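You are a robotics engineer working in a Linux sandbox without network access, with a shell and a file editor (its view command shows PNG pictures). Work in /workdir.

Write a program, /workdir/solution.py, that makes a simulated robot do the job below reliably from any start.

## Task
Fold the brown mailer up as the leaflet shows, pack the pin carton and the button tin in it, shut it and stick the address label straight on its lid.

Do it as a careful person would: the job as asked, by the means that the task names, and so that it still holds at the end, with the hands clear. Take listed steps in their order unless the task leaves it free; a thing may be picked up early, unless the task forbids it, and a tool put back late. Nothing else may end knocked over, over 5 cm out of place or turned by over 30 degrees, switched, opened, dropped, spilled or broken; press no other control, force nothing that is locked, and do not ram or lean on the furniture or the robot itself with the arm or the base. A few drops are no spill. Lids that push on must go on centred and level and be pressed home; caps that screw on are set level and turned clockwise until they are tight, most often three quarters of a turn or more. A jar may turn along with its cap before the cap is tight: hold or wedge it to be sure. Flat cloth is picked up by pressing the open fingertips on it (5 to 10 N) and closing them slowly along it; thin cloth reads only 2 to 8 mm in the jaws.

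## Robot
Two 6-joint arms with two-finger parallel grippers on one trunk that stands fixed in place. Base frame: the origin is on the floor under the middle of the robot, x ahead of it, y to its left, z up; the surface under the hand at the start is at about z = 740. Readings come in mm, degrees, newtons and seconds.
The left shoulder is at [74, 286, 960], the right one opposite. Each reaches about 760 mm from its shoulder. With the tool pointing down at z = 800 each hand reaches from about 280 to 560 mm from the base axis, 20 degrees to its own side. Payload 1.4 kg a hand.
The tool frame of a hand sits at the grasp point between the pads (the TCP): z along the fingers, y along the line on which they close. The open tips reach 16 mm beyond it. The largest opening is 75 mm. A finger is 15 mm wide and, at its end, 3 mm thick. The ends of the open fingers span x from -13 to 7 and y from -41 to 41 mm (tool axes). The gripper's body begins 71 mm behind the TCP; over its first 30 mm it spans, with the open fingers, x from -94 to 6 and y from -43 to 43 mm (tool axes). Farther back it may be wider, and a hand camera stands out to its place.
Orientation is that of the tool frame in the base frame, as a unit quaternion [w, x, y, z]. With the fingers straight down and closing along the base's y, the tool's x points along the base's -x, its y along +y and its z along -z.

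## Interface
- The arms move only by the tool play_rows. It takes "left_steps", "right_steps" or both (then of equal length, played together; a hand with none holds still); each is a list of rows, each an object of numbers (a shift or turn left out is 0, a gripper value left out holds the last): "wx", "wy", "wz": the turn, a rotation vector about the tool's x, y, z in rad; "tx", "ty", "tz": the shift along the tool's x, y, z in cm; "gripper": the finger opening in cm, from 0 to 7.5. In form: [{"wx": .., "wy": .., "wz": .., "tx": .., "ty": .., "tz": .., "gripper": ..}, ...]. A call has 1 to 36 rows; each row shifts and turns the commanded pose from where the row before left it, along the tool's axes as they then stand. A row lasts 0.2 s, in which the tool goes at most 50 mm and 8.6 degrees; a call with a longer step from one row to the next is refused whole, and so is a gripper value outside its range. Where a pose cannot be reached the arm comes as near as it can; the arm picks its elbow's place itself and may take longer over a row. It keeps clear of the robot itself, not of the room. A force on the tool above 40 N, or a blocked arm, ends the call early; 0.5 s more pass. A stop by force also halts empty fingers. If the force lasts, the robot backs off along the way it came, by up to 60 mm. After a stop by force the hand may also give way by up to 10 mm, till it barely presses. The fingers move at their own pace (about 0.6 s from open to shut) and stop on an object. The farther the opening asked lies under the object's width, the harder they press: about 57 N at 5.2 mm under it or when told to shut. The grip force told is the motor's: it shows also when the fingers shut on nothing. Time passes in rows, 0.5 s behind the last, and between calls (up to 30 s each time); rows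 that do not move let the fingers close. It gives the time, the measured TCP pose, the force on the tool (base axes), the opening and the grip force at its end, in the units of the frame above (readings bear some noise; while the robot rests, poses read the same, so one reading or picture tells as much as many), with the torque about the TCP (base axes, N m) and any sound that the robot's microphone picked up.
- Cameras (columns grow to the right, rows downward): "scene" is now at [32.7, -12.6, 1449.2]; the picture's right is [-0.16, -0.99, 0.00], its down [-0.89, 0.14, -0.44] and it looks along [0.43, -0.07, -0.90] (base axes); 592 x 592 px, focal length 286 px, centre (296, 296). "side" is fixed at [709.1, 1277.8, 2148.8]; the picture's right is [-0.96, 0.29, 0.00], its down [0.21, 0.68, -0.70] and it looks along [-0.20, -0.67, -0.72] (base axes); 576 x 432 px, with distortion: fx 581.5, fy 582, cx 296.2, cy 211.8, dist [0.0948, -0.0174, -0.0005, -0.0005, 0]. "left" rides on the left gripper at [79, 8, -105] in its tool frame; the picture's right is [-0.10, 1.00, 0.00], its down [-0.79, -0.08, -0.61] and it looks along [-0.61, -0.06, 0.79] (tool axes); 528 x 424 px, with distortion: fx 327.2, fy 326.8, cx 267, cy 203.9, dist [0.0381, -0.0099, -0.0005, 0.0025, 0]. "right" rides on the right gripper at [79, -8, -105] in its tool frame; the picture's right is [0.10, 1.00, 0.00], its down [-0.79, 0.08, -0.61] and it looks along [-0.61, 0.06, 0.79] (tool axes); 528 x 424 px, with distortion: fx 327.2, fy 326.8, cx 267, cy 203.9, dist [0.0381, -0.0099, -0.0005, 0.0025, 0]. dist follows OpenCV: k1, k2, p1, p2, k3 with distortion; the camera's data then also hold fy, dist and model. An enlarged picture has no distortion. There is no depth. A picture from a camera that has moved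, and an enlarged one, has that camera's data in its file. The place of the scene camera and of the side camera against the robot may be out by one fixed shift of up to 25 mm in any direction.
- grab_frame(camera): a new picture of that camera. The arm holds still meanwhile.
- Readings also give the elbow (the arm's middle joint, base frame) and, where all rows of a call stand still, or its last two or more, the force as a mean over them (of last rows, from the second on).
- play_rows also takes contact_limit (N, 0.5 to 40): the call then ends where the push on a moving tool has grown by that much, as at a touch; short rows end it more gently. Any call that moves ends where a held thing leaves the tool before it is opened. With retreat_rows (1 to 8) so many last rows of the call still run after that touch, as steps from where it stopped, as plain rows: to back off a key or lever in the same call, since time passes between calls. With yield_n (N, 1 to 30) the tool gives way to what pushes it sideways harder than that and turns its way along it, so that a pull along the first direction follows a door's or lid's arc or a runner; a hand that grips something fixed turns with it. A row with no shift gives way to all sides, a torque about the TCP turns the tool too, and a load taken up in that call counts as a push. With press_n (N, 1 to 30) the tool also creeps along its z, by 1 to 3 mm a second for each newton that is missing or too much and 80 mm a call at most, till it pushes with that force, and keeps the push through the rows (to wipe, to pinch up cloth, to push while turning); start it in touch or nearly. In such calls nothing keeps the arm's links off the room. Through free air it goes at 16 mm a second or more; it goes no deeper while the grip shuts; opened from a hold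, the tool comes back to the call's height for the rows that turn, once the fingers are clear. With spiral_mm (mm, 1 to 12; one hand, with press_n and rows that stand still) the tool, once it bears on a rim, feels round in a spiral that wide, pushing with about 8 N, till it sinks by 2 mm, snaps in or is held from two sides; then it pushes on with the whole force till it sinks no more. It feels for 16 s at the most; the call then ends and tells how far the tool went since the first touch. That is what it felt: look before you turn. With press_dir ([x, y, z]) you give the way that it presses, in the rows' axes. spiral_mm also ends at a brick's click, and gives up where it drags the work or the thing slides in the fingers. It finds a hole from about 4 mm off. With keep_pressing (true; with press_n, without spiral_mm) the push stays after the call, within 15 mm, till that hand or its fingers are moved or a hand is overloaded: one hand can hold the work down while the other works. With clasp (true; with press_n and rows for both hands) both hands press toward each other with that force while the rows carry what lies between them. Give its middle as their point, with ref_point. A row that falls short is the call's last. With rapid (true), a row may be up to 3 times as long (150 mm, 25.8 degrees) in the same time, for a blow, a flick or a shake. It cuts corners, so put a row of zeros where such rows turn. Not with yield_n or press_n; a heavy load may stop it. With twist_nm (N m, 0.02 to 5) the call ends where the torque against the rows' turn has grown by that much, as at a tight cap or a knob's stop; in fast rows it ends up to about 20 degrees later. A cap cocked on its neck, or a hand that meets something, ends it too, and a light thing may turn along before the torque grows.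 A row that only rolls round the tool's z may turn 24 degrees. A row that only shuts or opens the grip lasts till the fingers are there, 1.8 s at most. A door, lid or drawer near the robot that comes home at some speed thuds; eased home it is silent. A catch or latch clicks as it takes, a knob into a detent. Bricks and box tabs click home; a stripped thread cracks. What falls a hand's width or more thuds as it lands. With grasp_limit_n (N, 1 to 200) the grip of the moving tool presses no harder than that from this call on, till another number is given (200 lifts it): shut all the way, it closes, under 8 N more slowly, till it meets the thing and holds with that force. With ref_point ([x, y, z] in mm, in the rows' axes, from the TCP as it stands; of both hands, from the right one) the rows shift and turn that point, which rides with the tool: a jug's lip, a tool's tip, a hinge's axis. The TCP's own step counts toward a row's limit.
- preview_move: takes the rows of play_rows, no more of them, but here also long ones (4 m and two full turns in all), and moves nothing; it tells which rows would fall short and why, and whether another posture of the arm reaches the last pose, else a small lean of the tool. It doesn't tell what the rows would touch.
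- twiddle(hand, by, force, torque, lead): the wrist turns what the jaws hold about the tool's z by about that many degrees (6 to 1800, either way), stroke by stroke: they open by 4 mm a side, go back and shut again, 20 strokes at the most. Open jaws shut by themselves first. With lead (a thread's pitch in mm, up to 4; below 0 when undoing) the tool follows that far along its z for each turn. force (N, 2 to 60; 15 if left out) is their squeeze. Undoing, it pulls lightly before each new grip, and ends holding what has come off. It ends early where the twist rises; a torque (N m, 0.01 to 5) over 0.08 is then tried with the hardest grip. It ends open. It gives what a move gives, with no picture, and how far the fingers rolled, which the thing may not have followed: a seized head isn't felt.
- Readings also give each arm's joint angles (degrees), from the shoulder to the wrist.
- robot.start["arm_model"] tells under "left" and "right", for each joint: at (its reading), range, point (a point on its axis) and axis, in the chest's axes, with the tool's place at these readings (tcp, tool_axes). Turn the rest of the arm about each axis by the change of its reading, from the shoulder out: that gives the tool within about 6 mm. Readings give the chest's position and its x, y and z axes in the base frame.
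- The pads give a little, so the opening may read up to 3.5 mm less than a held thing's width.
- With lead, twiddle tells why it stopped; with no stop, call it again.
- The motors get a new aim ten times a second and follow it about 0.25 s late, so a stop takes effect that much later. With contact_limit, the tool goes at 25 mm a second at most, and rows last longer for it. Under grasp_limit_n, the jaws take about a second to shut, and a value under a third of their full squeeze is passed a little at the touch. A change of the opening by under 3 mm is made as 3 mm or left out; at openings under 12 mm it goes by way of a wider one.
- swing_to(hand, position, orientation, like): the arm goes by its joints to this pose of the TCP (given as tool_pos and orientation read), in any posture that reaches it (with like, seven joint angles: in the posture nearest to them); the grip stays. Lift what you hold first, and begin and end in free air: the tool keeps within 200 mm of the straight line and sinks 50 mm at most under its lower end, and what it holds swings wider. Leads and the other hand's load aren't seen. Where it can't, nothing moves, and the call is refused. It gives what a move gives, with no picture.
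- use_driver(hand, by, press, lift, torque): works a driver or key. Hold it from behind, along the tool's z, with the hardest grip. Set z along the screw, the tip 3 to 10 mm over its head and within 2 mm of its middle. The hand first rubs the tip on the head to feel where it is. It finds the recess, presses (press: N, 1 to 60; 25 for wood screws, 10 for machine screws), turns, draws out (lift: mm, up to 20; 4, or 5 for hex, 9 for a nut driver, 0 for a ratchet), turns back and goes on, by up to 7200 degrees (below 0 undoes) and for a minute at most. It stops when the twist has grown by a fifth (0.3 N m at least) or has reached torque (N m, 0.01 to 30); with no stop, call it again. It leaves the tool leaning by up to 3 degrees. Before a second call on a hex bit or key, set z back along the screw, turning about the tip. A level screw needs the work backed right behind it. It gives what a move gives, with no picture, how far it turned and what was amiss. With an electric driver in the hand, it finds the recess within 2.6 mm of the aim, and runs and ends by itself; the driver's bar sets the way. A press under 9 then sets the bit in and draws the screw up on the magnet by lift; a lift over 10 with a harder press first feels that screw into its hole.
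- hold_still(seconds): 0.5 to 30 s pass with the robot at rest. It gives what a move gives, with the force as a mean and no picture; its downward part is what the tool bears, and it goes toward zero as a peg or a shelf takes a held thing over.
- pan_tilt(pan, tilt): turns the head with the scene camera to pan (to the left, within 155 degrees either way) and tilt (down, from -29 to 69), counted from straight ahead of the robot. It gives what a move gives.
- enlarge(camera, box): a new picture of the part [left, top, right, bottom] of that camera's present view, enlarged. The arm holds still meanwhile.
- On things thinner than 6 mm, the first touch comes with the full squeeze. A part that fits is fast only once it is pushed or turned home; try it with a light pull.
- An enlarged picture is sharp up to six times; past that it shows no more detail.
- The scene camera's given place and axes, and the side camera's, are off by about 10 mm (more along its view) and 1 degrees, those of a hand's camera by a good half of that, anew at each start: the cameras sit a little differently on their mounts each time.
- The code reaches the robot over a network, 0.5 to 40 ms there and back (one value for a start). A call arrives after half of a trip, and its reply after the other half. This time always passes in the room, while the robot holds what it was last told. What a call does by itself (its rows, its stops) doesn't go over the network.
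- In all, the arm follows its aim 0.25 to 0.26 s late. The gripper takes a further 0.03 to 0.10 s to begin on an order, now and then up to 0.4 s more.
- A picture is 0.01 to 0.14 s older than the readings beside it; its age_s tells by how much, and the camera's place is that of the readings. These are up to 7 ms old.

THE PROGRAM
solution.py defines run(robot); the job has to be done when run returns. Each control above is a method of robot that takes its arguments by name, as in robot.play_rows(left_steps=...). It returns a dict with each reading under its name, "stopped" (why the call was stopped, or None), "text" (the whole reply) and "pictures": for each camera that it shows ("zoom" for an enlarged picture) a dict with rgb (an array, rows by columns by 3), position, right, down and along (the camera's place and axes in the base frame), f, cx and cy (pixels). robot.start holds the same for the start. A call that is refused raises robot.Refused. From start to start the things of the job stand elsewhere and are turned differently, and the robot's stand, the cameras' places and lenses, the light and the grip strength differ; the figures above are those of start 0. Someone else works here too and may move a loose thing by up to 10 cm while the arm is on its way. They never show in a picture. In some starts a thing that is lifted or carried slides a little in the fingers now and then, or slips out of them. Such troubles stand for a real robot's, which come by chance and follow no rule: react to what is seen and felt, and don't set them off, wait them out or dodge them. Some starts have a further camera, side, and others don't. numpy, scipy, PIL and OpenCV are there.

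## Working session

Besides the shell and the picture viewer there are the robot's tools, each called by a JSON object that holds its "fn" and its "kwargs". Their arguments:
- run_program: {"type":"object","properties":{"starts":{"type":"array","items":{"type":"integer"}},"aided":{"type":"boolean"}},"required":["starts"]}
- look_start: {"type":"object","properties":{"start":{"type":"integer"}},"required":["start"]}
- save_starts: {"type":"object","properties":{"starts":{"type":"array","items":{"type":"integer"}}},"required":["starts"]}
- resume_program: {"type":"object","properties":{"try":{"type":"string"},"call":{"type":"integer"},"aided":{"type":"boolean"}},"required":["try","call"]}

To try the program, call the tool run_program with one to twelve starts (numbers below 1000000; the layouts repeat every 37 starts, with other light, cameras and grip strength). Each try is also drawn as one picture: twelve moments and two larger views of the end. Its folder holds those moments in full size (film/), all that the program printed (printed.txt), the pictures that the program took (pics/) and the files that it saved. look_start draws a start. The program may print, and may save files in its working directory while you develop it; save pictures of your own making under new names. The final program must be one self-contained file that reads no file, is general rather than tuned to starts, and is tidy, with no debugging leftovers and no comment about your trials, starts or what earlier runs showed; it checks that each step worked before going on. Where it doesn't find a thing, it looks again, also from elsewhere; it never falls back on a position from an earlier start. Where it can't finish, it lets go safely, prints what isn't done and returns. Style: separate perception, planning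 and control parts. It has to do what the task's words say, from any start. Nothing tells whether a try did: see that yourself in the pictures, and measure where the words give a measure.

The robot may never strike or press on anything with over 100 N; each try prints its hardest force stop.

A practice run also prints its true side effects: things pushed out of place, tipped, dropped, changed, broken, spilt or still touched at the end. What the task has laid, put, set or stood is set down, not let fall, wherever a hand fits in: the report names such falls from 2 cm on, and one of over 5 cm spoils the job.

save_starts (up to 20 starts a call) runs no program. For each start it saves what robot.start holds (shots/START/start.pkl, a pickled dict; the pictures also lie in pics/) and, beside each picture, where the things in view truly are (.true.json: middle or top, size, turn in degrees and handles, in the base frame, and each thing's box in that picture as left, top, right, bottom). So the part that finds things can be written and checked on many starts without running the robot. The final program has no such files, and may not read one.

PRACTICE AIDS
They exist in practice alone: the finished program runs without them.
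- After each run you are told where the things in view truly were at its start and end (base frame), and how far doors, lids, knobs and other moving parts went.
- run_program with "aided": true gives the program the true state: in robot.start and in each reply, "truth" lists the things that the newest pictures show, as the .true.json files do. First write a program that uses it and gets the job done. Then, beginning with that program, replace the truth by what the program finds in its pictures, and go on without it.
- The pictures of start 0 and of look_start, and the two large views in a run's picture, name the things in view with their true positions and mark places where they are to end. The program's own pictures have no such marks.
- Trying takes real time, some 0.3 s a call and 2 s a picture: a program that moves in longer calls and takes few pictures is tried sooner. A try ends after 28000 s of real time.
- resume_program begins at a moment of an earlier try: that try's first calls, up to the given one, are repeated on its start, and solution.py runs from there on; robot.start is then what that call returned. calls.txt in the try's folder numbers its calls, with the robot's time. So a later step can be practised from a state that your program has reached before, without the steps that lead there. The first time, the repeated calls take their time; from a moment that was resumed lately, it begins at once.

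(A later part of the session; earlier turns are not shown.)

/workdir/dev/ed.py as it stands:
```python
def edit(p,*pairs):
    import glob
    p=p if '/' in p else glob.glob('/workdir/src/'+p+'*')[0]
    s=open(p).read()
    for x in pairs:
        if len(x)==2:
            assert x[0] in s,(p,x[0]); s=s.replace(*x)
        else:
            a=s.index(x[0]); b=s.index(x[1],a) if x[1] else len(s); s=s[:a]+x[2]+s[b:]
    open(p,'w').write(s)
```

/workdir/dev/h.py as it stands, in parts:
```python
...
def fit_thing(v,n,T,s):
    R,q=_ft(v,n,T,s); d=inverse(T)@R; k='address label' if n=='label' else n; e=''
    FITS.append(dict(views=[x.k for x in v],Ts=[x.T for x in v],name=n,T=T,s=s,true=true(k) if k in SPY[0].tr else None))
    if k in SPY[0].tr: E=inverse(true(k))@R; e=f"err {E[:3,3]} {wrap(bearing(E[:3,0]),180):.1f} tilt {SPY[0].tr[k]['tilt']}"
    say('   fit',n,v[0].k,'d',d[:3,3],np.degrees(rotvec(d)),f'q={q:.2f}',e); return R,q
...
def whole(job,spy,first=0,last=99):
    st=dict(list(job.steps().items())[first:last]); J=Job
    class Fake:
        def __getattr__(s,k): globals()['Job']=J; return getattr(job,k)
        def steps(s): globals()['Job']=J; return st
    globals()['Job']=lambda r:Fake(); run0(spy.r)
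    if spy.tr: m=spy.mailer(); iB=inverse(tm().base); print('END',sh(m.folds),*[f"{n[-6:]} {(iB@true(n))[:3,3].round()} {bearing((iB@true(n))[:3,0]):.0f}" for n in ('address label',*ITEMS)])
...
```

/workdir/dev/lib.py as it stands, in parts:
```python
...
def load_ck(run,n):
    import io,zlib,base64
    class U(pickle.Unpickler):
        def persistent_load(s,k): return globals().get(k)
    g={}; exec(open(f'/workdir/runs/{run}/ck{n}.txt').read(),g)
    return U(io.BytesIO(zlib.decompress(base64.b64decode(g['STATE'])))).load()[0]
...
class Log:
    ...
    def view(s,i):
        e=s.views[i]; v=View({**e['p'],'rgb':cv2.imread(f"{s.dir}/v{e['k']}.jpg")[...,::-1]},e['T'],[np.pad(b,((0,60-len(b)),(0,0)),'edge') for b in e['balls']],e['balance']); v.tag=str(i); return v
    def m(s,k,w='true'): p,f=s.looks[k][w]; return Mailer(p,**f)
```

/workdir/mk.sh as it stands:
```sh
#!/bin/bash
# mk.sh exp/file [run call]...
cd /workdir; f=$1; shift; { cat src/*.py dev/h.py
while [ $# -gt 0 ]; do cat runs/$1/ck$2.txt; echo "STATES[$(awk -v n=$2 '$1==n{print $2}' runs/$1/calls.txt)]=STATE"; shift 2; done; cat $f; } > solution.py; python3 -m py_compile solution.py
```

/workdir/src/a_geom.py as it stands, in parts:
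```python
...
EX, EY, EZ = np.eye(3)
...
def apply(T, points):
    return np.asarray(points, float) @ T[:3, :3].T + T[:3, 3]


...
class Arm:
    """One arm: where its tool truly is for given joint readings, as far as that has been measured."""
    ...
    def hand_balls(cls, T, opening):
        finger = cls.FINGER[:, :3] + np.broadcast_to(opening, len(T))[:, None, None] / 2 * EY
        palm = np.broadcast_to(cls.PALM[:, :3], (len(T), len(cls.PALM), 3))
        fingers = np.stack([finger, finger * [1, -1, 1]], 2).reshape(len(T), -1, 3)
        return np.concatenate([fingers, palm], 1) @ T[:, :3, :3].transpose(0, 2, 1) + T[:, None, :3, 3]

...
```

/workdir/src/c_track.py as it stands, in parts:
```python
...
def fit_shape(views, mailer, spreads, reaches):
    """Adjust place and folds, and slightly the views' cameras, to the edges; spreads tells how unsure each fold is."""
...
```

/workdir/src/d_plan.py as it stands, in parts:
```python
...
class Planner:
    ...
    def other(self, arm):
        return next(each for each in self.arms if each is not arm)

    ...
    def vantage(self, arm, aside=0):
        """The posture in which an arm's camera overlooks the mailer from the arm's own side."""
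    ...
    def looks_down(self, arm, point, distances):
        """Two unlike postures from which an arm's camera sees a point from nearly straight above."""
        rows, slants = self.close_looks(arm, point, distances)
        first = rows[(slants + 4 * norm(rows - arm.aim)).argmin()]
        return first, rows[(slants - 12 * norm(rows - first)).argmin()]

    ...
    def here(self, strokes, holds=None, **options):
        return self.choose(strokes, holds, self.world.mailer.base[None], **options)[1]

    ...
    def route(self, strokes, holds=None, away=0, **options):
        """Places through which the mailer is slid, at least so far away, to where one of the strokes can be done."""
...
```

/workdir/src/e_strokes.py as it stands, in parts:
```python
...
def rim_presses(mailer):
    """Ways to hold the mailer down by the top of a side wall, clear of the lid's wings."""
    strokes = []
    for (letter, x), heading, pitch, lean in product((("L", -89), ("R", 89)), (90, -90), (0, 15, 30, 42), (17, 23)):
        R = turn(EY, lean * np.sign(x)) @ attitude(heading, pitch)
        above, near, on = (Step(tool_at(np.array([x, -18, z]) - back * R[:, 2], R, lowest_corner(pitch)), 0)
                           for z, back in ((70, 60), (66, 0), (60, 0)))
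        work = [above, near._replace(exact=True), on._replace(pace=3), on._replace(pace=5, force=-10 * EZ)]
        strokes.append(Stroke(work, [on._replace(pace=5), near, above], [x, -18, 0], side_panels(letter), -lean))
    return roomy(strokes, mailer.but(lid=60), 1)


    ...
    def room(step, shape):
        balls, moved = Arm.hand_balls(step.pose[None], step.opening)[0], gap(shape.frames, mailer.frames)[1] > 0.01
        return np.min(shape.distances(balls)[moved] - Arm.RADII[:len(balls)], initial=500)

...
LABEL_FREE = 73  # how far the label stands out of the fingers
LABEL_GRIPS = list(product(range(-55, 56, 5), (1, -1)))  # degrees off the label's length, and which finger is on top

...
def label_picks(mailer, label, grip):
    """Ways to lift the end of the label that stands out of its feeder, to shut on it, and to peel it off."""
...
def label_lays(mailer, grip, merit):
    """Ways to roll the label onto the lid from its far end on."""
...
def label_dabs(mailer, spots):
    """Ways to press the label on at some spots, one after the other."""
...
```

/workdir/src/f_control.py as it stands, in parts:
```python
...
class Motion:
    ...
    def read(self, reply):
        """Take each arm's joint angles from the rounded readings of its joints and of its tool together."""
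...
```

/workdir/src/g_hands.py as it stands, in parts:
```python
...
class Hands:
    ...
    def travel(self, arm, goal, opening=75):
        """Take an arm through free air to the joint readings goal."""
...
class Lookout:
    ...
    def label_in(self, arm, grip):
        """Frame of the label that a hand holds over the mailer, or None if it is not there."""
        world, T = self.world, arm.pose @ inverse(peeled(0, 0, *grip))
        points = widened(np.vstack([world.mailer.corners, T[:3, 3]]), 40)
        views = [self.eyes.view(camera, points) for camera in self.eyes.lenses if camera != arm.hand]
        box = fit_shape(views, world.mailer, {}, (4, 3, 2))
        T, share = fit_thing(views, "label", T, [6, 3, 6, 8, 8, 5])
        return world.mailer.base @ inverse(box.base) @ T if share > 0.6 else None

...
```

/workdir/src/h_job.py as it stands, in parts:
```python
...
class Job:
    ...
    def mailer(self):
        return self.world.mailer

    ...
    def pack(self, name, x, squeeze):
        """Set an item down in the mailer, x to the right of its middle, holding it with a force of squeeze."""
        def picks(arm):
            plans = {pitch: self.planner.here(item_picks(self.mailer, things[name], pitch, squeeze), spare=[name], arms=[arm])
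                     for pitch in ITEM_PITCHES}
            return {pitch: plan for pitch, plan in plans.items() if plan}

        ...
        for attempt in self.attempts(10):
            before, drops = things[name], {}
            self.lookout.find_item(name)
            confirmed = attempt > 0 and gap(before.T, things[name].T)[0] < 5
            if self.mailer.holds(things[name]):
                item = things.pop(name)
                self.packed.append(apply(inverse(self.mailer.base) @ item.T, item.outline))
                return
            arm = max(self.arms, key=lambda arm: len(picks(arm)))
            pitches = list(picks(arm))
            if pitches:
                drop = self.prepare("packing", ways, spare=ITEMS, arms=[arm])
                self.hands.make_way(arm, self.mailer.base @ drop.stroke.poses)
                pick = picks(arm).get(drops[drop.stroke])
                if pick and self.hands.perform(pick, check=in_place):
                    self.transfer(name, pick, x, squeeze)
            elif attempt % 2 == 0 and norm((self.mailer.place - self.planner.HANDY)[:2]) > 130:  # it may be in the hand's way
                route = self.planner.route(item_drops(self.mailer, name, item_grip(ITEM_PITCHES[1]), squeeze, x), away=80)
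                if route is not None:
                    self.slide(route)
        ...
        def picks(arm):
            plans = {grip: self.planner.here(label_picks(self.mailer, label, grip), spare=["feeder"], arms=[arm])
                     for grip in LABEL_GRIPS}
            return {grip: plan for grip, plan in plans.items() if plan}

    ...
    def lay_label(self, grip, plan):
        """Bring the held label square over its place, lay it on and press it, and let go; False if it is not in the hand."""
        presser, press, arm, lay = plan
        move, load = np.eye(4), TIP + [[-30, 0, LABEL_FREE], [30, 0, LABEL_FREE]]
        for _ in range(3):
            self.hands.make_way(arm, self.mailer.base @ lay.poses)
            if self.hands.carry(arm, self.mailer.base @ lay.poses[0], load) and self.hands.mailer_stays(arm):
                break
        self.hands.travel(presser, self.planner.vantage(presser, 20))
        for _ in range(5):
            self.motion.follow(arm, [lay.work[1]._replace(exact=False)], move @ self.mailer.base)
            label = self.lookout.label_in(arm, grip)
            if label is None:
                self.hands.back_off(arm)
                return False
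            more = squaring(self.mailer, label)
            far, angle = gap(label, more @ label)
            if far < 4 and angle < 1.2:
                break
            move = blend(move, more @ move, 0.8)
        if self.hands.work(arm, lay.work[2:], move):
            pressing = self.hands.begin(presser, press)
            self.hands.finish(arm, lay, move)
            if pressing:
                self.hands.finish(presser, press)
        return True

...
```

```bash
cd /workdir && python3 - <<'E'
exec(open('dev/ed.py').read())
edit('e',('LABEL_GRIPS = list(product(range(-55, 56, 5), (1, -1)))  # degrees off the label\'s length, and which finger is on top',
'''# How many degrees the fingers point off the label's length, and which of them is on top.
LABEL_GRIPS = list(product([*range(-50, 51, 10), -45, 45], (1, -1)))'''),
('''    strokes = []
    for dip, rest in product((24, 32, 40, 48, 56), (14, 28)):
''','''    strokes, rest = [], 28 if np.prod(grip) < -35 else 14  # fingers whose broad side is down let go higher up
    for dip in (24, 32, 40, 48, 56):
'''))
edit('h',('''        def picks(arm):
            plans = {grip: self.planner.here(label_picks(self.mailer, label, grip), spare=["feeder"], arms=[arm])
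                     for grip in LABEL_GRIPS}
''','''        def picks(arm):
            plans = {grip: self.planner.here(label_picks(self.mailer, label, grip), margin=margin, spare=["feeder"], arms=[arm])
                     for grip in LABEL_GRIPS}
'''),
('''        arm = max(self.arms, key=lambda arm: len(picks(arm)))
        grips = picks(arm)
        if not grips:
''','''        for margin in (0, -4, -7):
            arm = max(self.arms, key=lambda arm: len(picks(arm)))
            grips = picks(arm)
            if len(grips) > 1:
                break
        if not grips:
'''),
('''        self.hands.travel(presser, self.planner.vantage(presser, 20))
''','''        self.hands.travel(presser, self.planner.looks_down(presser, apply(self.mailer.base, 85 * EZ), (260, 320))[0])
'''),
('if far < 4 and angle < 1.2:','if far < 4 and angle < 2:'))
edit('g',('''        views = [self.eyes.view(camera, points) for camera in self.eyes.lenses if camera != arm.hand]
        box = fit_shape(views, world.mailer, {}, (4, 3, 2))
        T, share = fit_thing(views, "label", T, [6, 3, 6, 8, 8, 5])
''','''        views = [self.eyes.view(camera, points) for camera in (self.planner.other(arm).hand, *self.eyes.fixed)]
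        box = fit_shape(views, world.mailer, {}, (4, 3, 2))
        T, share = fit_thing(views[:1], "label", T, [6, 1, 6, 8, 8, 3])  # the fixed cameras see it too nearly edge on
'''))
E
grep -n -B2 -A1 "^LABEL_GRIPS" src/e_strokes.py
cat > /tmp/g.py <<'E'
exec(open('dev/lib.py').read())
for run,n in (('143_start82',963),('140_start45',887)):
    P=load_ck(run,n)['planner']; W=P.world; m=W.mailer; arm=P.arms[1]
    for mg in (0,-4,-7):
        G=[g for g in LABEL_GRIPS if P.here(label_picks(m,W.label,g),spare=['feeder'],arms=[arm],margin=mg)]; print(mg,G)
    for g in G:
        L=label_lays(m,g,0); print(g,np.round([s.room(Arm.hand_balls(s.poses,s.openings),m) for s in L])); t=time.time()
        r=P.route(label_dabs(m,[(0,22)]),L,24,arms=[P.arms[0]]); print(m.place,r is not None and r[-1],round(time.time()-t,1))
E
python3 /tmp/g.py; grep -vE '^[0-9]+ t=' runs/143_start82/trace.txt | tail -22 | cut -c1-150; grep -n "def let_go" -A3 src/g_hands.py >/dev/null; awk '$1==927||$1==894' runs/143_start82/calls.txt
```

```text
561-LABEL_FREE = 73  # how far the label stands out of the fingers
562-# How many degrees the fingers point off the label's length, and which of them is on top.
563:LABEL_GRIPS = list(product([*range(-50, 51, 10), -45, 45], (1, -1)))
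564-
0 []
-4 [(40, -1), (50, -1), (45, -1)]
-7 [(40, -1), (50, -1), (45, -1)]
(40, -1) [-4. -0.  4.  9. 13.]
[432.1 -20.2 -91.7] [450.   0. -90.] 1.1
(50, -1) [-7. -2.  0.  2.  4.]
[432.1 -20.2 -91.7] [450.   0. -90.] 0.8
(45, -1) [-5. -2.  2.  5.  9.]
[432.1 -20.2 -91.7] [450.   0. -90.] 0.9
0 [(50, -1)]
-4 [(40, -1), (50, -1), (45, -1)]
-7 [(40, -1), (50, -1), (45, -1)]
(40, -1) [-4. -1.  4.  8. 12.]
[450.5 -24.  -90.4] [430.   0. -90.] 0.8
(50, -1) [-7. -2. -0.  2.  3.]
[450.5 -24.  -90.4] [430.   0. -90.] 0.9
(45, -1) [-6. -2.  1.  4.  8.]
[450.5 -24.  -90.4] [430.   0. -90.] 0.8
  do r z=[-0.5  0.4 -0.8] at=[ 72.  64. 274.] n=15 hold [-79.  55.  98.]
   glance 290 moved 5 true 3 left 2
#852 t=2212 [460.   3. -93.] tuck=23   
  do r z=[-0.7  0.5 -0.6] at=[-11.  45. 271.] n=15 hold [-79.  55.  98.]
#877 t=2269 [461.  -1. -93.] tuck=64   
  slide to [430. -20. -90.]
  do l z=[ 0.4  0.  -0.9] at=[ 20. -52. 116.] n=11 
#894 t=2300 [429. -20. -90.]    
  do l z=[ 0.9  0.  -0.4] at=[-188.   54.  147.] n=25 hold [  6. -54.  51.]
#927 t=2372  wL=102   
  do l z=[ 0.6  0.  -0.8] at=[  5.  26. 221.] n=20 hold [ 96. -16.  76.]
   ! 938 ['stopped in row 12 (left hand): the held thing left the tool; the commanded pose is now the measured one']
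#951 t=2440  lid=92 tuck=88 tR=93 iR=87  ERR tR=-11 iR=11 
   fit label 324 d [  2.6 189.8  -0. ] [-0.  -0.  -2.3] q=0.50 err [-118.6  474.7   -7.8] -27.0 tilt 0
   fit label 328 d [0.2 0.6 0. ] [ 0.   0.  -0.7] q=0.98 err [-1.5 -4.8  0. ] -1.4 tilt 0
    address label err [-1.8 -5.4] -0.7 at [ 230. -344.  815.]
TROUBLE the label is out of reach
#963 t=2453  tR=93 iR=87  ERR tR=-11 iR=11 
   fit label 333 d [  0.3 189.7   0. ] [-0.  0. -2.] q=0.49 err [-121.6  476.2   -7.9] -26.6 tilt 0
   fit label 337 d [0.4 0.7 0. ] [ 0.   0.  -0.1] q=0.98 err [-1.2 -4.9  0. ] -1.3 tilt 0
    address label err [-1.7 -5.6] -1.3 at [ 230. -344.  815.]
TROUBLE there is no room on the table for sticking the label on
894 2300.7 s enlarge
927 2372.5 s enlarge
```

```bash
cd /workdir && cp -r src old/src_c20 && cat src/*.py > /tmp/sol.py && awk 'length>130{print FILENAME": "FNR": "length}' src/*.py | tr '\n' ' '; python3 - <<'E'
import ast,re,collections,pickle,glob
s=open('/tmp/sol.py').read(); t=ast.parse(s)
words=collections.Counter(re.findall(r'\w+',s))
names=set()
for n in ast.walk(t):
    if isinstance(n,(ast.FunctionDef,ast.ClassDef)): names.add(n.name)
    if isinstance(n,ast.Name) and isinstance(n.ctx,ast.Store): names.add(n.id)
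    if isinstance(n,ast.Attribute) and isinstance(n.ctx,ast.Store): names.add(n.attr)
    if isinstance(n,ast.alias): names.add(n.asname or n.name)
print('\nunused',[n for n in names if words[n]<2])
for f in ast.walk(t):
    if isinstance(f,ast.FunctionDef):
        st={n.id for n in ast.walk(f) if isinstance(n,ast.Name) and isinstance(n.ctx,ast.Store)}|{a.arg for a in f.args.args}
        ld={n.id for n in ast.walk(f) if isinstance(n,ast.Name) and isinstance(n.ctx,ast.Load)}
        u=st-ld-{'_','self'}
        if u: print(f.name,u)
print([f.split('/')[1] for f in glob.glob('shots/*/start.pkl') if 'side' not in pickle.load(open(f,'rb'))['pictures']],len(glob.glob('shots/*/start.pkl')))
E
sed -n 1,32p src/a_geom.py
cat > exp/s2.py <<'E'
QUIET=True
def main(j,spy):
    e=j.lookout.eyes
    if 'side' in e.fixed and int(abs(e.fixed['scene'][0,3])*10)%2:
        del e.fixed['side'],e.lenses['side']; print('NO SIDE')
    whole(j,spy)
E
./mk.sh exp/s2.py
```

```text
src/c_see.py: 298: 136 src/c_see.py: 363: 148 src/c_track.py: 82: 135 src/c_track.py: 118: 132 src/d_plan.py: 210: 134 src/d_plan.py: 389: 133 src/e_strokes.py: 9: 151 src/e_strokes.py: 149: 131 src/e_strokes.py: 182: 140 src/e_strokes.py: 188: 131 src/e_strokes.py: 199: 141 src/e_strokes.py: 256: 136 src/e_strokes.py: 294: 134 src/e_strokes.py: 476: 135 src/e_strokes.py: 543: 131 src/f_control.py: 77: 131 src/g_hands.py: 319: 133 src/h_job.py: 147: 132 
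unused ['__getitem__']
lid_holds {'mailer'}
[] 40
import re
from collections import namedtuple
from functools import cached_property
from itertools import islice, product, takewhile

import cv2
import numpy as np
from scipy.ndimage import map_coordinates
from scipy.optimize import least_squares, minimize
from scipy.sparse import coo_matrix
from scipy.sparse.csgraph import dijkstra
from scipy.spatial.transform import Rotation

HANDS = ("left", "right")
EX, EY, EZ = np.eye(3)


class Trouble(Exception):
    """A step could not be done."""


# =========================================================================== geometry

def rot(vector):
    """Rotation matrices of rotation vectors (rad)."""
    vector = np.asarray(vector, float)
    if vector.ndim == 1:
        return cv2.Rodrigues(vector)[0]
    return Rotation.from_rotvec(vector.reshape(-1, 3)).as_matrix().reshape(vector.shape + (3,))


def rotvec(matrix):
```

{"fn": "run_program", "kwargs": {"starts": [119,87,81,51,52,54,55,56,57,58,60,61], "aided": true}}

```text
start 119: the program ran to its end; ended at 2461 s after 1028 calls; force stops 1, the hardest at 40 N; side effects: none; picture: runs/152_start119/film.png
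truly, at the start (base frame, mm): brown mailer middle [378.0, -25.0, 741.0], turned 83.0 degrees; pin carton middle [532.0, 255.0, 748.0], turned -174.0 degrees; brown mailer inside top [374.0, -25.0, 743.0], turned 83.0 degrees; button tin middle [278.0, 304.0, 748.0], turned 156.0 degrees; address label middle [226.0, -337.0, 815.0], turned -67.0 degrees; brown mailer right back ear middle [310.0, 97.0, 741.0], turned to 0.0 degrees (shut 90.0, open 0.0); brown mailer left back ear middle [284.0, -129.0, 741.0], turned to 0.0 degrees (shut 90.0, open 0.0); brown mailer left outer wall middle [364.0, -147.0, 741.0], turned to -0.0 degrees (shut 90.0, open 0.0); brown mailer left wall top middle [361.0, -179.0, 741.0], turned to 0.0 degrees (shut 90.0, open 0.0); brown mailer right lid wing middle [226.0, 96.0, 741.0], turned to 0.0 degrees (shut 90.0, open 0.0); brown mailer back wall middle [296.0, -16.0, 741.0], turned to -0.0 degrees (shut 90.0, open 0.0); brown mailer right wall top middle [396.0, 128.0, 741.0], turned to 0.0 degrees (shut 90.0, open 0.0); brown mailer right outer wall middle [392.0, 96.0, 741.0], turned to -0.0 degrees (shut 90.0, open 0.0); brown mailer right inner wall middle [399.0, 160.0, 741.0], turned to 0.0 degrees (shut 90.0, open 0.0); brown mailer left inner wall middle [357.0, -211.0, 741.0], turned to 0.0 degrees (shut 90.0, open 0.0); brown mailer left lid wing middle [203.0, -109.0, 741.0], turned to 0.0 degrees (shut 90.0, open 0.0)
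truly, at the end (base frame, mm): brown mailer middle [434.0, -14.0, 741.0], turned -88.0 degrees; pin carton middle [433.0, 18.0, 751.0], turned -178.0 degrees; brown mailer inside top [438.0, -14.0, 743.0], turned -88.0 degrees; button tin middle [434.0, -52.0, 751.0], turned -180.0 degrees; address label middle [443.0, -37.0, 799.0], turned -86.0 degrees; label feeder middle [263.0, -322.0, 777.0], turned -67.0 degrees; brown mailer right wall top middle [437.0, -105.0, 800.0], turned to 81.5 degrees (shut 90.0, open 0.0); brown mailer right front ear middle [407.0, -106.0, 769.0], turned to 89.5 degrees (shut 90.0, open 0.0); brown mailer right outer wall middle [437.0, -108.0, 771.0], turned to 89.6 degrees (shut 90.0, open 0.0); brown mailer right inner wall middle [437.0, -101.0, 772.0], turned to 97.7 degrees (shut 90.0, open 0.0)
truly, parts that move: brown mailer right back ear turns from 90 (shut) to 0 (open) degrees: 0 at the start, -49.4 to 147.8 on the way, 89.5 at the end; brown mailer left back ear turns from 90 (shut) to 0 (open) degrees: 0 at the start, -49.4 to 147.6 on the way, 89.5 at the end; brown mailer left outer wall turns from 90 (shut) to 0 (open) degrees: -0 at the start, -0.9 to 90.4 on the way, 89.5 at the end; brown mailer left wall top turns from 90 (shut) to 0 (open) degrees: 0 at the start, 0 to 98.8 on the way, 85.3 at the end; brown mailer right lid wing turns from 90 (shut) to 0 (open) degrees: 0 at the start, 0 to 172 on the way, 102.2 at the end; brown mailer back wall turns from 90 (shut) to 0 (open) degrees: -0 at the start, -0 to 154.2 on the way, 91 at the end; brown mailer right wall top turns from 90 (shut) to 0 (open) degrees: 0 at the start, -0.4 to 97.9 on the way, 81.5 at the end; brown mailer right outer wall turns from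 90 (shut) to 0 (open) degrees: -0 at the start, -2 to 90.4 on the way, 89.6 at the end
TROUBLE 993 the label does not lie straight on the lid
END front=89 back=91 lid=92 tuck=88 oR=90 tR=82 iR=98 beR=90 feR=90 wR=102 oL=90 tL=85 iL=94 beL=90 feL=90 wL=102  label [23.  8. 58.] 2 carton [-32.   0.  10.] -90 on tin [38. -1. 10.] -92
real 3318 cpu 312

start 87: the program ran to its end; ended at 2580 s after 950 calls; force stops 0; side effects: none; picture: runs/152_start87/film.png
truly, at the start (base frame, mm): brown mailer middle [267.0, 110.0, 741.0], turned -70.0 degrees; pin carton middle [402.0, 407.0, 748.0], turned -98.0 degrees; brown mailer inside top [271.0, 111.0, 743.0], turned -70.0 degrees; button tin middle [505.0, 366.0, 748.0], turned -120.0 degrees; address label middle [431.0, -155.0, 815.0], turned -101.0 degrees; brown mailer right outer wall middle [310.0, -5.0, 741.0], turned to -0.0 degrees (shut 90.0, open 0.0); brown mailer right front ear middle [230.0, -25.0, 741.0], turned to -0.0 degrees (shut 90.0, open 0.0); brown mailer right wall top middle [321.0, -36.0, 741.0], turned to 0.0 degrees (shut 90.0, open 0.0); brown mailer left lid wing middle [386.0, 263.0, 741.0], turned to 0.0 degrees (shut 90.0, open 0.0); brown mailer left back ear middle [305.0, 244.0, 741.0], turned to 0.0 degrees (shut 90.0, open 0.0); brown mailer right inner wall middle [332.0, -66.0, 741.0], turned to 0.0 degrees (shut 90.0, open 0.0); brown mailer right back ear middle [383.0, 31.0, 741.0], turned to 0.0 degrees (shut 90.0, open 0.0); brown mailer front wall middle [190.0, 81.0, 741.0], turned to 0.0 degrees (shut 90.0, open 0.0); brown mailer left wall top middle [214.0, 255.0, 741.0], turned to 0.0 degrees (shut 90.0, open 0.0); brown mailer left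 inner wall middle [203.0, 285.0, 741.0], turned to 0.0 degrees (shut 90.0, open 0.0); brown mailer left outer wall middle [225.0, 225.0, 741.0], turned to -0.0 degrees (shut 90.0, open 0.0)
truly, at the end (base frame, mm): brown mailer middle [440.0, 31.0, 741.0], turned -81.0 degrees; pin carton middle [433.0, 64.0, 751.0], turned -172.0 degrees; brown mailer inside top [444.0, 32.0, 743.0], turned -81.0 degrees; button tin middle [438.0, 2.0, 751.0], turned -173.0 degrees; address label middle [445.0, 7.0, 799.0], turned -80.0 degrees; brown mailer left wall top middle [426.0, 121.0, 800.0], turned to 80.5 degrees (shut 90.0, open 0.0); label feeder middle [471.0, -162.0, 777.0], turned -101.0 degrees; brown mailer left front ear middle [395.0, 116.0, 769.0], turned to 89.5 degrees (shut 90.0, open 0.0); brown mailer left outer wall middle [425.0, 124.0, 771.0], turned to 89.6 degrees (shut 90.0, open 0.0); brown mailer left inner wall middle [426.0, 117.0, 772.0], turned to 98.7 degrees (shut 90.0, open 0.0); brown mailer left lid wing middle [428.0, 108.0, 776.0], turned to 102.0 degrees (shut 90.0, open 0.0); brown mailer left back ear middle [455.0, 125.0, 769.0], turned to 89.5 degrees (shut 90.0, open 0.0)
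truly, parts that move: brown mailer right outer wall turns from 90 (shut) to 0 (open) degrees: -0 at the start, -0 to 90.4 on the way, 89.6 at the end; brown mailer right front ear turns from 90 (shut) to 0 (open) degrees: -0 at the start, -0.1 to 140.5 on the way, 89.5 at the end; brown mailer right wall top turns from 90 (shut) to 0 (open) degrees: 0 at the start, -0.4 to 99.1 on the way, 82.5 at the end; brown mailer left lid wing turns from 90 (shut) to 0 (open) degrees: 0 at the start, -0.2 to 172 on the way, 102 at the end; brown mailer left back ear turns from 90 (shut) to 0 (open) degrees: 0 at the start, -36.4 to 143.3 on the way, 89.5 at the end; brown mailer right inner wall turns from 90 (shut) to 0 (open) degrees: 0 at the start, 0 to 107.1 on the way, 96.7 at the end; brown mailer right back ear turns from 90 (shut) to 0 (open) degrees: 0 at the start, -36.4 to 145.8 on the way, 89.5 at the end; brown mailer front wall turns from 90 (shut) to 0 (open) degrees: 0 at the start, 0 to 134.1 on the way, 89.4 at the end
NO SIDE
END front=89 back=91 lid=92 tuck=88 oR=90 tR=82 iR=97 beR=90 feR=90 wR=95 oL=90 tL=80 iL=99 beL=90 feL=90 wL=102  label [24.  1. 58.] 1 carton [-34.  -2.  10.] -91 on tin [28. -7. 10.] -92
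real 3400 cpu 381

start 81: the program ran to its end; ended at 2294 s after 925 calls; force stops 0; side effects: none; picture: runs/152_start81/film.png
truly, at the start (base frame, mm): brown mailer middle [553.0, 143.0, 741.0], turned 137.0 degrees; pin carton middle [664.0, 452.0, 748.0], turned 70.0 degrees; brown mailer inside top [550.0, 140.0, 743.0], turned 137.0 degrees; button tin middle [366.0, 320.0, 748.0], turned -101.0 degrees; address label middle [408.0, -220.0, 815.0], turned -106.0 degrees; brown mailer tuck flap middle [388.0, -34.0, 741.0], turned to -0.0 degrees (shut 90.0, open 0.0); brown mailer right lid wing middle [365.0, 93.0, 741.0], turned to 0.0 degrees (shut 90.0, open 0.0); brown mailer lid middle [441.0, 23.0, 741.0], turned to -0.0 degrees (shut 90.0, open 0.0); brown mailer right inner wall middle [417.0, 270.0, 741.0], turned to 0.0 degrees (shut 90.0, open 0.0); brown mailer right back ear middle [414.0, 161.0, 741.0], turned to 0.0 degrees (shut 90.0, open 0.0); brown mailer left lid wing middle [516.0, -48.0, 741.0], turned to 0.0 degrees (shut 90.0, open 0.0); label feeder middle [447.0, -231.0, 777.0], turned -106.0 degrees; brown mailer back wall middle [497.0, 82.0, 741.0], turned to -0.0 degrees (shut 90.0, open 0.0); brown mailer right wall top middle [440.0, 249.0, 741.0], turned to 0.0 degrees (shut 90.0, open 0.0); brown mailer right outer wall middle [463.0, 227.0, 741.0], turned to -0.0 degrees (shut 90.0, open 0.0); brown mailer left back ear middle [581.0, 6.0, 741.0], turned to 0.0 degrees (shut 90.0, open 0.0)
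truly, at the end (base frame, mm): brown mailer middle [427.0, 2.0, 741.0], turned -97.0 degrees; pin carton middle [431.0, 33.0, 751.0], turned -7.0 degrees; brown mailer inside top [431.0, 2.0, 743.0], turned -97.0 degrees; button tin middle [422.0, -35.0, 751.0], turned 173.0 degrees; address label middle [430.0, -25.0, 799.0], turned -100.0 degrees; label feeder middle [447.0, -231.0, 777.0], turned -106.0 degrees; brown mailer right wall top middle [415.0, -87.0, 800.0], turned to 81.4 degrees (shut 90.0, open 0.0); brown mailer left wall top middle [438.0, 92.0, 800.0], turned to 81.2 degrees (shut 90.0, open 0.0); brown mailer left front ear middle [407.0, 96.0, 769.0], turned to 89.5 degrees (shut 90.0, open 0.0); brown mailer right front ear middle [385.0, -83.0, 769.0], turned to 89.5 degrees (shut 90.0, open 0.0); brown mailer right outer wall middle [415.0, -90.0, 771.0], turned to 89.6 degrees (shut 90.0, open 0.0)
truly, parts that move: brown mailer tuck flap turns from 90 (shut) to 0 (open) degrees: -0 at the start, -0 to 116 on the way, 88 at the end; brown mailer right lid wing turns from 90 (shut) to 0 (open) degrees: 0 at the start, -0.2 to 172 on the way, 101.9 at the end; brown mailer lid turns from 90 (shut) to 0 (open) degrees: -0 at the start, -5 to 91.5 on the way, 91.5 at the end; brown mailer right inner wall turns from 90 (shut) to 0 (open) degrees: 0 at the start, 0 to 105.8 on the way, 97.8 at the end; brown mailer right back ear turns from 90 (shut) to 0 (open) degrees: 0 at the start, -66.2 to 146 on the way, 89.5 at the end; brown mailer left lid wing turns from 90 (shut) to 0 (open) degrees: 0 at the start, -0.3 to 172 on the way, 102 at the end; brown mailer back wall turns from 90 (shut) to 0 (open) degrees: -0 at the start, -0 to 159.1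 on the way, 91 at the end; brown mailer right wall top turns from 90 (shut) to 0 (open) degrees: 0 at the start, 0 to 99.1 on the way, 81.4 at the end
END front=89 back=91 lid=92 tuck=88 oR=90 tR=81 iR=98 beR=90 feR=90 wR=102 oL=90 tL=81 iL=98 beL=90 feL=90 wL=102  label [26.  6. 58.] -3 carton [-31.   0.  10.] 90 on tin [37. -0. 10.] -90
real 2984 cpu 226

start 51: the program ran to its end; ended at 2262 s after 929 calls; force stops 1, the hardest at 43 N; side effects: none; picture: runs/152_start51/film.png
truly, at the start (base frame, mm): brown mailer middle [530.0, -74.0, 741.0], turned 116.0 degrees; pin carton middle [534.0, 418.0, 748.0], turned -13.0 degrees; brown mailer inside top [527.0, -76.0, 743.0], turned 116.0 degrees; button tin middle [485.0, 199.0, 748.0], turned -68.0 degrees; address label middle [498.0, -415.0, 815.0], turned -80.0 degrees; label feeder middle [537.0, -408.0, 777.0], turned -80.0 degrees; brown mailer left lid wing middle [427.0, -239.0, 741.0], turned to 0.0 degrees (shut 90.0, open 0.0); brown mailer tuck flap middle [313.0, -180.0, 741.0], turned to -0.0 degrees (shut 90.0, open 0.0); brown mailer left back ear middle [507.0, -212.0, 741.0], turned to 0.0 degrees (shut 90.0, open 0.0); brown mailer lid middle [382.0, -146.0, 741.0], turned to -0.0 degrees (shut 90.0, open 0.0)
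truly, at the end (base frame, mm): brown mailer middle [417.0, -6.0, 741.0], turned -92.0 degrees; pin carton middle [417.0, 24.0, 751.0], turned -2.0 degrees; brown mailer inside top [421.0, -6.0, 743.0], turned -92.0 degrees; button tin middle [414.0, -41.0, 751.0], turned -2.0 degrees; address label middle [419.0, -29.0, 799.0], turned -94.0 degrees; label feeder middle [537.0, -408.0, 777.0], turned -80.0 degrees; brown mailer right wall top middle [415.0, -96.0, 800.0], turned to 81.5 degrees (shut 90.0, open 0.0); brown mailer left wall top middle [420.0, 84.0, 800.0], turned to 87.2 degrees (shut 90.0, open 0.0); brown mailer right front ear middle [384.0, -95.0, 769.0], turned to 89.5 degrees (shut 90.0, open 0.0); brown mailer left front ear middle [389.0, 85.0, 769.0], turned to 89.5 degrees (shut 90.0, open 0.0)
truly, parts that move: brown mailer left lid wing turns from 90 (shut) to 0 (open) degrees: 0 at the start, 0 to 172 on the way, 103 at the end; brown mailer tuck flap turns from 90 (shut) to 0 (open) degrees: -0 at the start, -0 to 115.9 on the way, 88 at the end; brown mailer left back ear turns from 90 (shut) to 0 (open) degrees: 0 at the start, -37.9 to 149.6 on the way, 89.5 at the end; brown mailer lid turns from 90 (shut) to 0 (open) degrees: -0 at the start, -2.2 to 91.5 on the way, 91.5 at the end; brown mailer right inner wall turns from 90 (shut) to 0 (open) degrees: 0 at the start, 0 to 106.5 on the way, 97.7 at the end; brown mailer right wall top turns from 90 (shut) to 0 (open) degrees: 0 at the start, -0.3 to 99 on the way, 81.5 at the end; brown mailer right outer wall turns from 90 (shut) to 0 (open) degrees: -0 at the start, -0.1 to 90.4 on the way, 89.6 at the end; brown mailer right back ear turns from 90 (shut) to 0 (open) degrees: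 0 at the start, -37.9 to 141.9 on the way, 89.5 at the end
TROUBLE 316 there is no room on the table for folding the back wall
END front=89 back=91 lid=92 tuck=88 oR=90 tR=82 iR=98 beR=90 feR=90 wR=102 oL=90 tL=87 iL=92 beL=90 feL=90 wL=103  label [23.  3. 58.] -2 carton [-30.  -1.  10.] 90 on tin [35. -2. 10.] 90
real 2931 cpu 267

start 52: the program ran to its end; ended at 2340 s after 924 calls; force stops 0; side effects: none; picture: runs/152_start52/film.png
truly, at the start (base frame, mm): brown mailer middle [358.0, 94.0, 741.0], turned -57.0 degrees; pin carton middle [481.0, 477.0, 748.0], turned 104.0 degrees; brown mailer inside top [361.0, 96.0, 743.0], turned -57.0 degrees; button tin middle [281.0, 433.0, 748.0], turned 115.0 degrees; address label middle [357.0, -233.0, 815.0], turned -111.0 degrees; brown mailer front wall middle [289.0, 49.0, 741.0], turned to 0.0 degrees (shut 90.0, open 0.0); brown mailer right front ear middle [351.0, -46.0, 741.0], turned to -0.0 degrees (shut 90.0, open 0.0); brown mailer left back ear middle [365.0, 234.0, 741.0], turned to 0.0 degrees (shut 90.0, open 0.0); brown mailer left lid wing middle [440.0, 271.0, 741.0], turned to 0.0 degrees (shut 90.0, open 0.0); brown mailer left inner wall middle [256.0, 250.0, 741.0], turned to 0.0 degrees (shut 90.0, open 0.0); brown mailer left wall top middle [274.0, 224.0, 741.0], turned to 0.0 degrees (shut 90.0, open 0.0); brown mailer left outer wall middle [291.0, 197.0, 741.0], turned to -0.0 degrees (shut 90.0, open 0.0); brown mailer right outer wall middle [425.0, -9.0, 741.0], turned to -0.0 degrees (shut 90.0, open 0.0); brown mailer left front ear middle [228.0, 145.0, 741.0], turned to -0.0 degrees (shut 90.0, open 0.0); brown mailer right wall top middle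 [442.0, -36.0, 741.0], turned to 0.0 degrees (shut 90.0, open 0.0); brown mailer right inner wall middle [460.0, -62.0, 741.0], turned to 0.0 degrees (shut 90.0, open 0.0)
truly, at the end (base frame, mm): brown mailer middle [426.0, -19.0, 741.0], turned -90.0 degrees; pin carton middle [426.0, 14.0, 751.0], turned 1.0 degrees; button tin middle [425.0, -55.0, 751.0], turned 0.0 degrees; address label middle [429.0, -43.0, 799.0], turned -91.0 degrees; label feeder middle [395.0, -248.0, 777.0], turned -111.0 degrees; brown mailer right wall top middle [425.0, -109.0, 800.0], turned to 81.7 degrees (shut 90.0, open 0.0); brown mailer right front ear middle [395.0, -109.0, 769.0], turned to 89.5 degrees (shut 90.0, open 0.0); brown mailer right outer wall middle [425.0, -112.0, 771.0], turned to 89.6 degrees (shut 90.0, open 0.0); brown mailer right inner wall middle [425.0, -105.0, 772.0], turned to 97.6 degrees (shut 90.0, open 0.0); brown mailer right lid wing middle [426.0, -96.0, 776.0], turned to 102.0 degrees (shut 90.0, open 0.0)
truly, parts that move: brown mailer front wall turns from 90 (shut) to 0 (open) degrees: 0 at the start, 0 to 134.3 on the way, 89.4 at the end; brown mailer right front ear turns from 90 (shut) to 0 (open) degrees: -0 at the start, -0.4 to 143.8 on the way, 89.5 at the end; brown mailer left back ear turns from 90 (shut) to 0 (open) degrees: 0 at the start, -62.2 to 141.9 on the way, 89.5 at the end; brown mailer left lid wing turns from 90 (shut) to 0 (open) degrees: 0 at the start, -0.3 to 172 on the way, 102.3 at the end; brown mailer left inner wall turns from 90 (shut) to 0 (open) degrees: 0 at the start, 0 to 109.2 on the way, 96.7 at the end; brown mailer left wall top turns from 90 (shut) to 0 (open) degrees: 0 at the start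, -0.3 to 98.9 on the way, 82.5 at the end; brown mailer left outer wall turns from 90 (shut) to 0 (open) degrees: -0 at the start, -0 to 90.4 on the way, 89.6 at the end; brown mailer right outer wall turns from 90 (shut) to 0 (open) degrees: -0 at the start, -0.1 to 90.4 on the way, 89.6 at the end
END front=89 back=91 lid=92 tuck=88 oR=90 tR=82 iR=98 beR=90 feR=90 wR=102 oL=90 tL=82 iL=97 beL=90 feL=90 wL=102  label [24.  3. 58.] -1 carton [-33.  -0.  10.] 91 on tin [36. -1. 10.] 90
real 2992 cpu 297

start 54: the program ran to its end; ended at 2278 s after 950 calls; force stops 1, the hardest at 40 N; side effects: pc label is still touched; picture: runs/152_start54/film.png
truly, at the start (base frame, mm): brown mailer middle [510.0, 194.0, 741.0], turned 154.0 degrees; pin carton middle [598.0, 480.0, 748.0], turned -48.0 degrees; brown mailer inside top [509.0, 191.0, 743.0], turned 154.0 degrees; button tin middle [461.0, 571.0, 748.0], turned 167.0 degrees; address label middle [459.0, -225.0, 815.0], turned -124.0 degrees; brown mailer right lid wing middle [344.0, 92.0, 741.0], turned to 0.0 degrees (shut 90.0, open 0.0); brown mailer tuck flap middle [402.0, -23.0, 741.0], turned to -0.0 degrees (shut 90.0, open 0.0); brown mailer right inner wall middle [343.0, 277.0, 741.0], turned to 0.0 degrees (shut 90.0, open 0.0); brown mailer lid middle [437.0, 47.0, 741.0], turned to -0.0 degrees (shut 90.0, open 0.0); brown mailer right front ear middle [445.0, 318.0, 741.0], turned to -0.0 degrees (shut 90.0, open 0.0); brown mailer right wall top middle [372.0, 263.0, 741.0], turned to 0.0 degrees (shut 90.0, open 0.0); brown mailer right back ear middle [372.0, 172.0, 741.0], turned to 0.0 degrees (shut 90.0, open 0.0); brown mailer right outer wall middle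 [401.0, 249.0, 741.0], turned to -0.0 degrees (shut 90.0, open 0.0); brown mailer back wall middle [473.0, 120.0, 741.0], turned to -0.0 degrees (shut 90.0, open 0.0); brown mailer left lid wing middle [529.0, 0.0, 741.0], turned to 0.0 degrees (shut 90.0, open 0.0); brown mailer front wall middle [547.0, 268.0, 741.0], turned to 0.0 degrees (shut 90.0, open 0.0)
truly, at the end (base frame, mm): brown mailer middle [436.0, -25.0, 741.0], turned -91.0 degrees; pin carton middle [436.0, 6.0, 751.0], turned -1.0 degrees; button tin middle [432.0, -59.0, 751.0], turned 178.0 degrees; address label middle [265.0, 410.0, 966.0], turned 15.0 degrees; label feeder middle [493.0, -248.0, 777.0], turned -124.0 degrees; brown mailer right wall top middle [434.0, -115.0, 800.0], turned to 81.9 degrees (shut 90.0, open 0.0); brown mailer right front ear middle [403.0, -114.0, 769.0], turned to 89.5 degrees (shut 90.0, open 0.0); brown mailer right outer wall middle [434.0, -118.0, 771.0], turned to 89.6 degrees (shut 90.0, open 0.0); brown mailer right inner wall middle [434.0, -111.0, 772.0], turned to 97.3 degrees (shut 90.0, open 0.0); brown mailer right lid wing middle [435.0, -102.0, 777.0], turned to 102.1 degrees (shut 90.0, open 0.0)
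truly, parts that move: brown mailer right lid wing turns from 90 (shut) to 0 (open) degrees: 0 at the start, -0.3 to 172 on the way, 102.1 at the end; brown mailer tuck flap turns from 90 (shut) to 0 (open) degrees: -0 at the start, -3 to 113.3 on the way, 88.3 at the end; brown mailer right inner wall turns from 90 (shut) to 0 (open) degrees: 0 at the start, -0.2 to 107 on the way, 97.3 at the end; brown mailer lid turns from 90 (shut) to 0 (open) degrees: -0 at the start, -2.1 to 91.2 on the way, 91.2 at the end; brown mailer right front ear turns from 90 (shut) to 0 (open) degrees: -0 at the start, -0.2 to 144.9 on the way, 89.5 at the end; brown mailer right wall top turns from 90 (shut) to 0 (open) degrees: 0 at the start, 0 to 98.8 on the way, 81.9 at the end; brown mailer right back ear turns from 90 (shut) to 0 (open) degrees: 0 at the start, -21.9 to 143.9 on the way, 89.5 at the end; brown mailer right outer wall turns from 90 (shut) to 0 (open) degrees: -0 at the start, -0.3 to 90.4 on the way, 89.6 at the end
TROUBLE 910 the right camera cannot be brought to look closely
TROUBLE 948 the label is not to be seen
Stopped: the label is not to be seen. Not done: sticking the label on, seeing that the lid stays shut.
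END front=89 back=91 lid=91 tuck=88 oR=90 tR=82 iR=97 beR=90 feR=90 wR=102 oL=90 tL=80 iL=100 beL=90 feL=90 wL=102  label [-432. -179.  225.] 106 carton [-31.  -1.  10.] 90 on tin [34. -3. 10.] -91
real 2916 cpu 245

start 55: the program ran to its end; ended at 2176 s after 839 calls; force stops 0; side effects: none; picture: runs/152_start55/film.png
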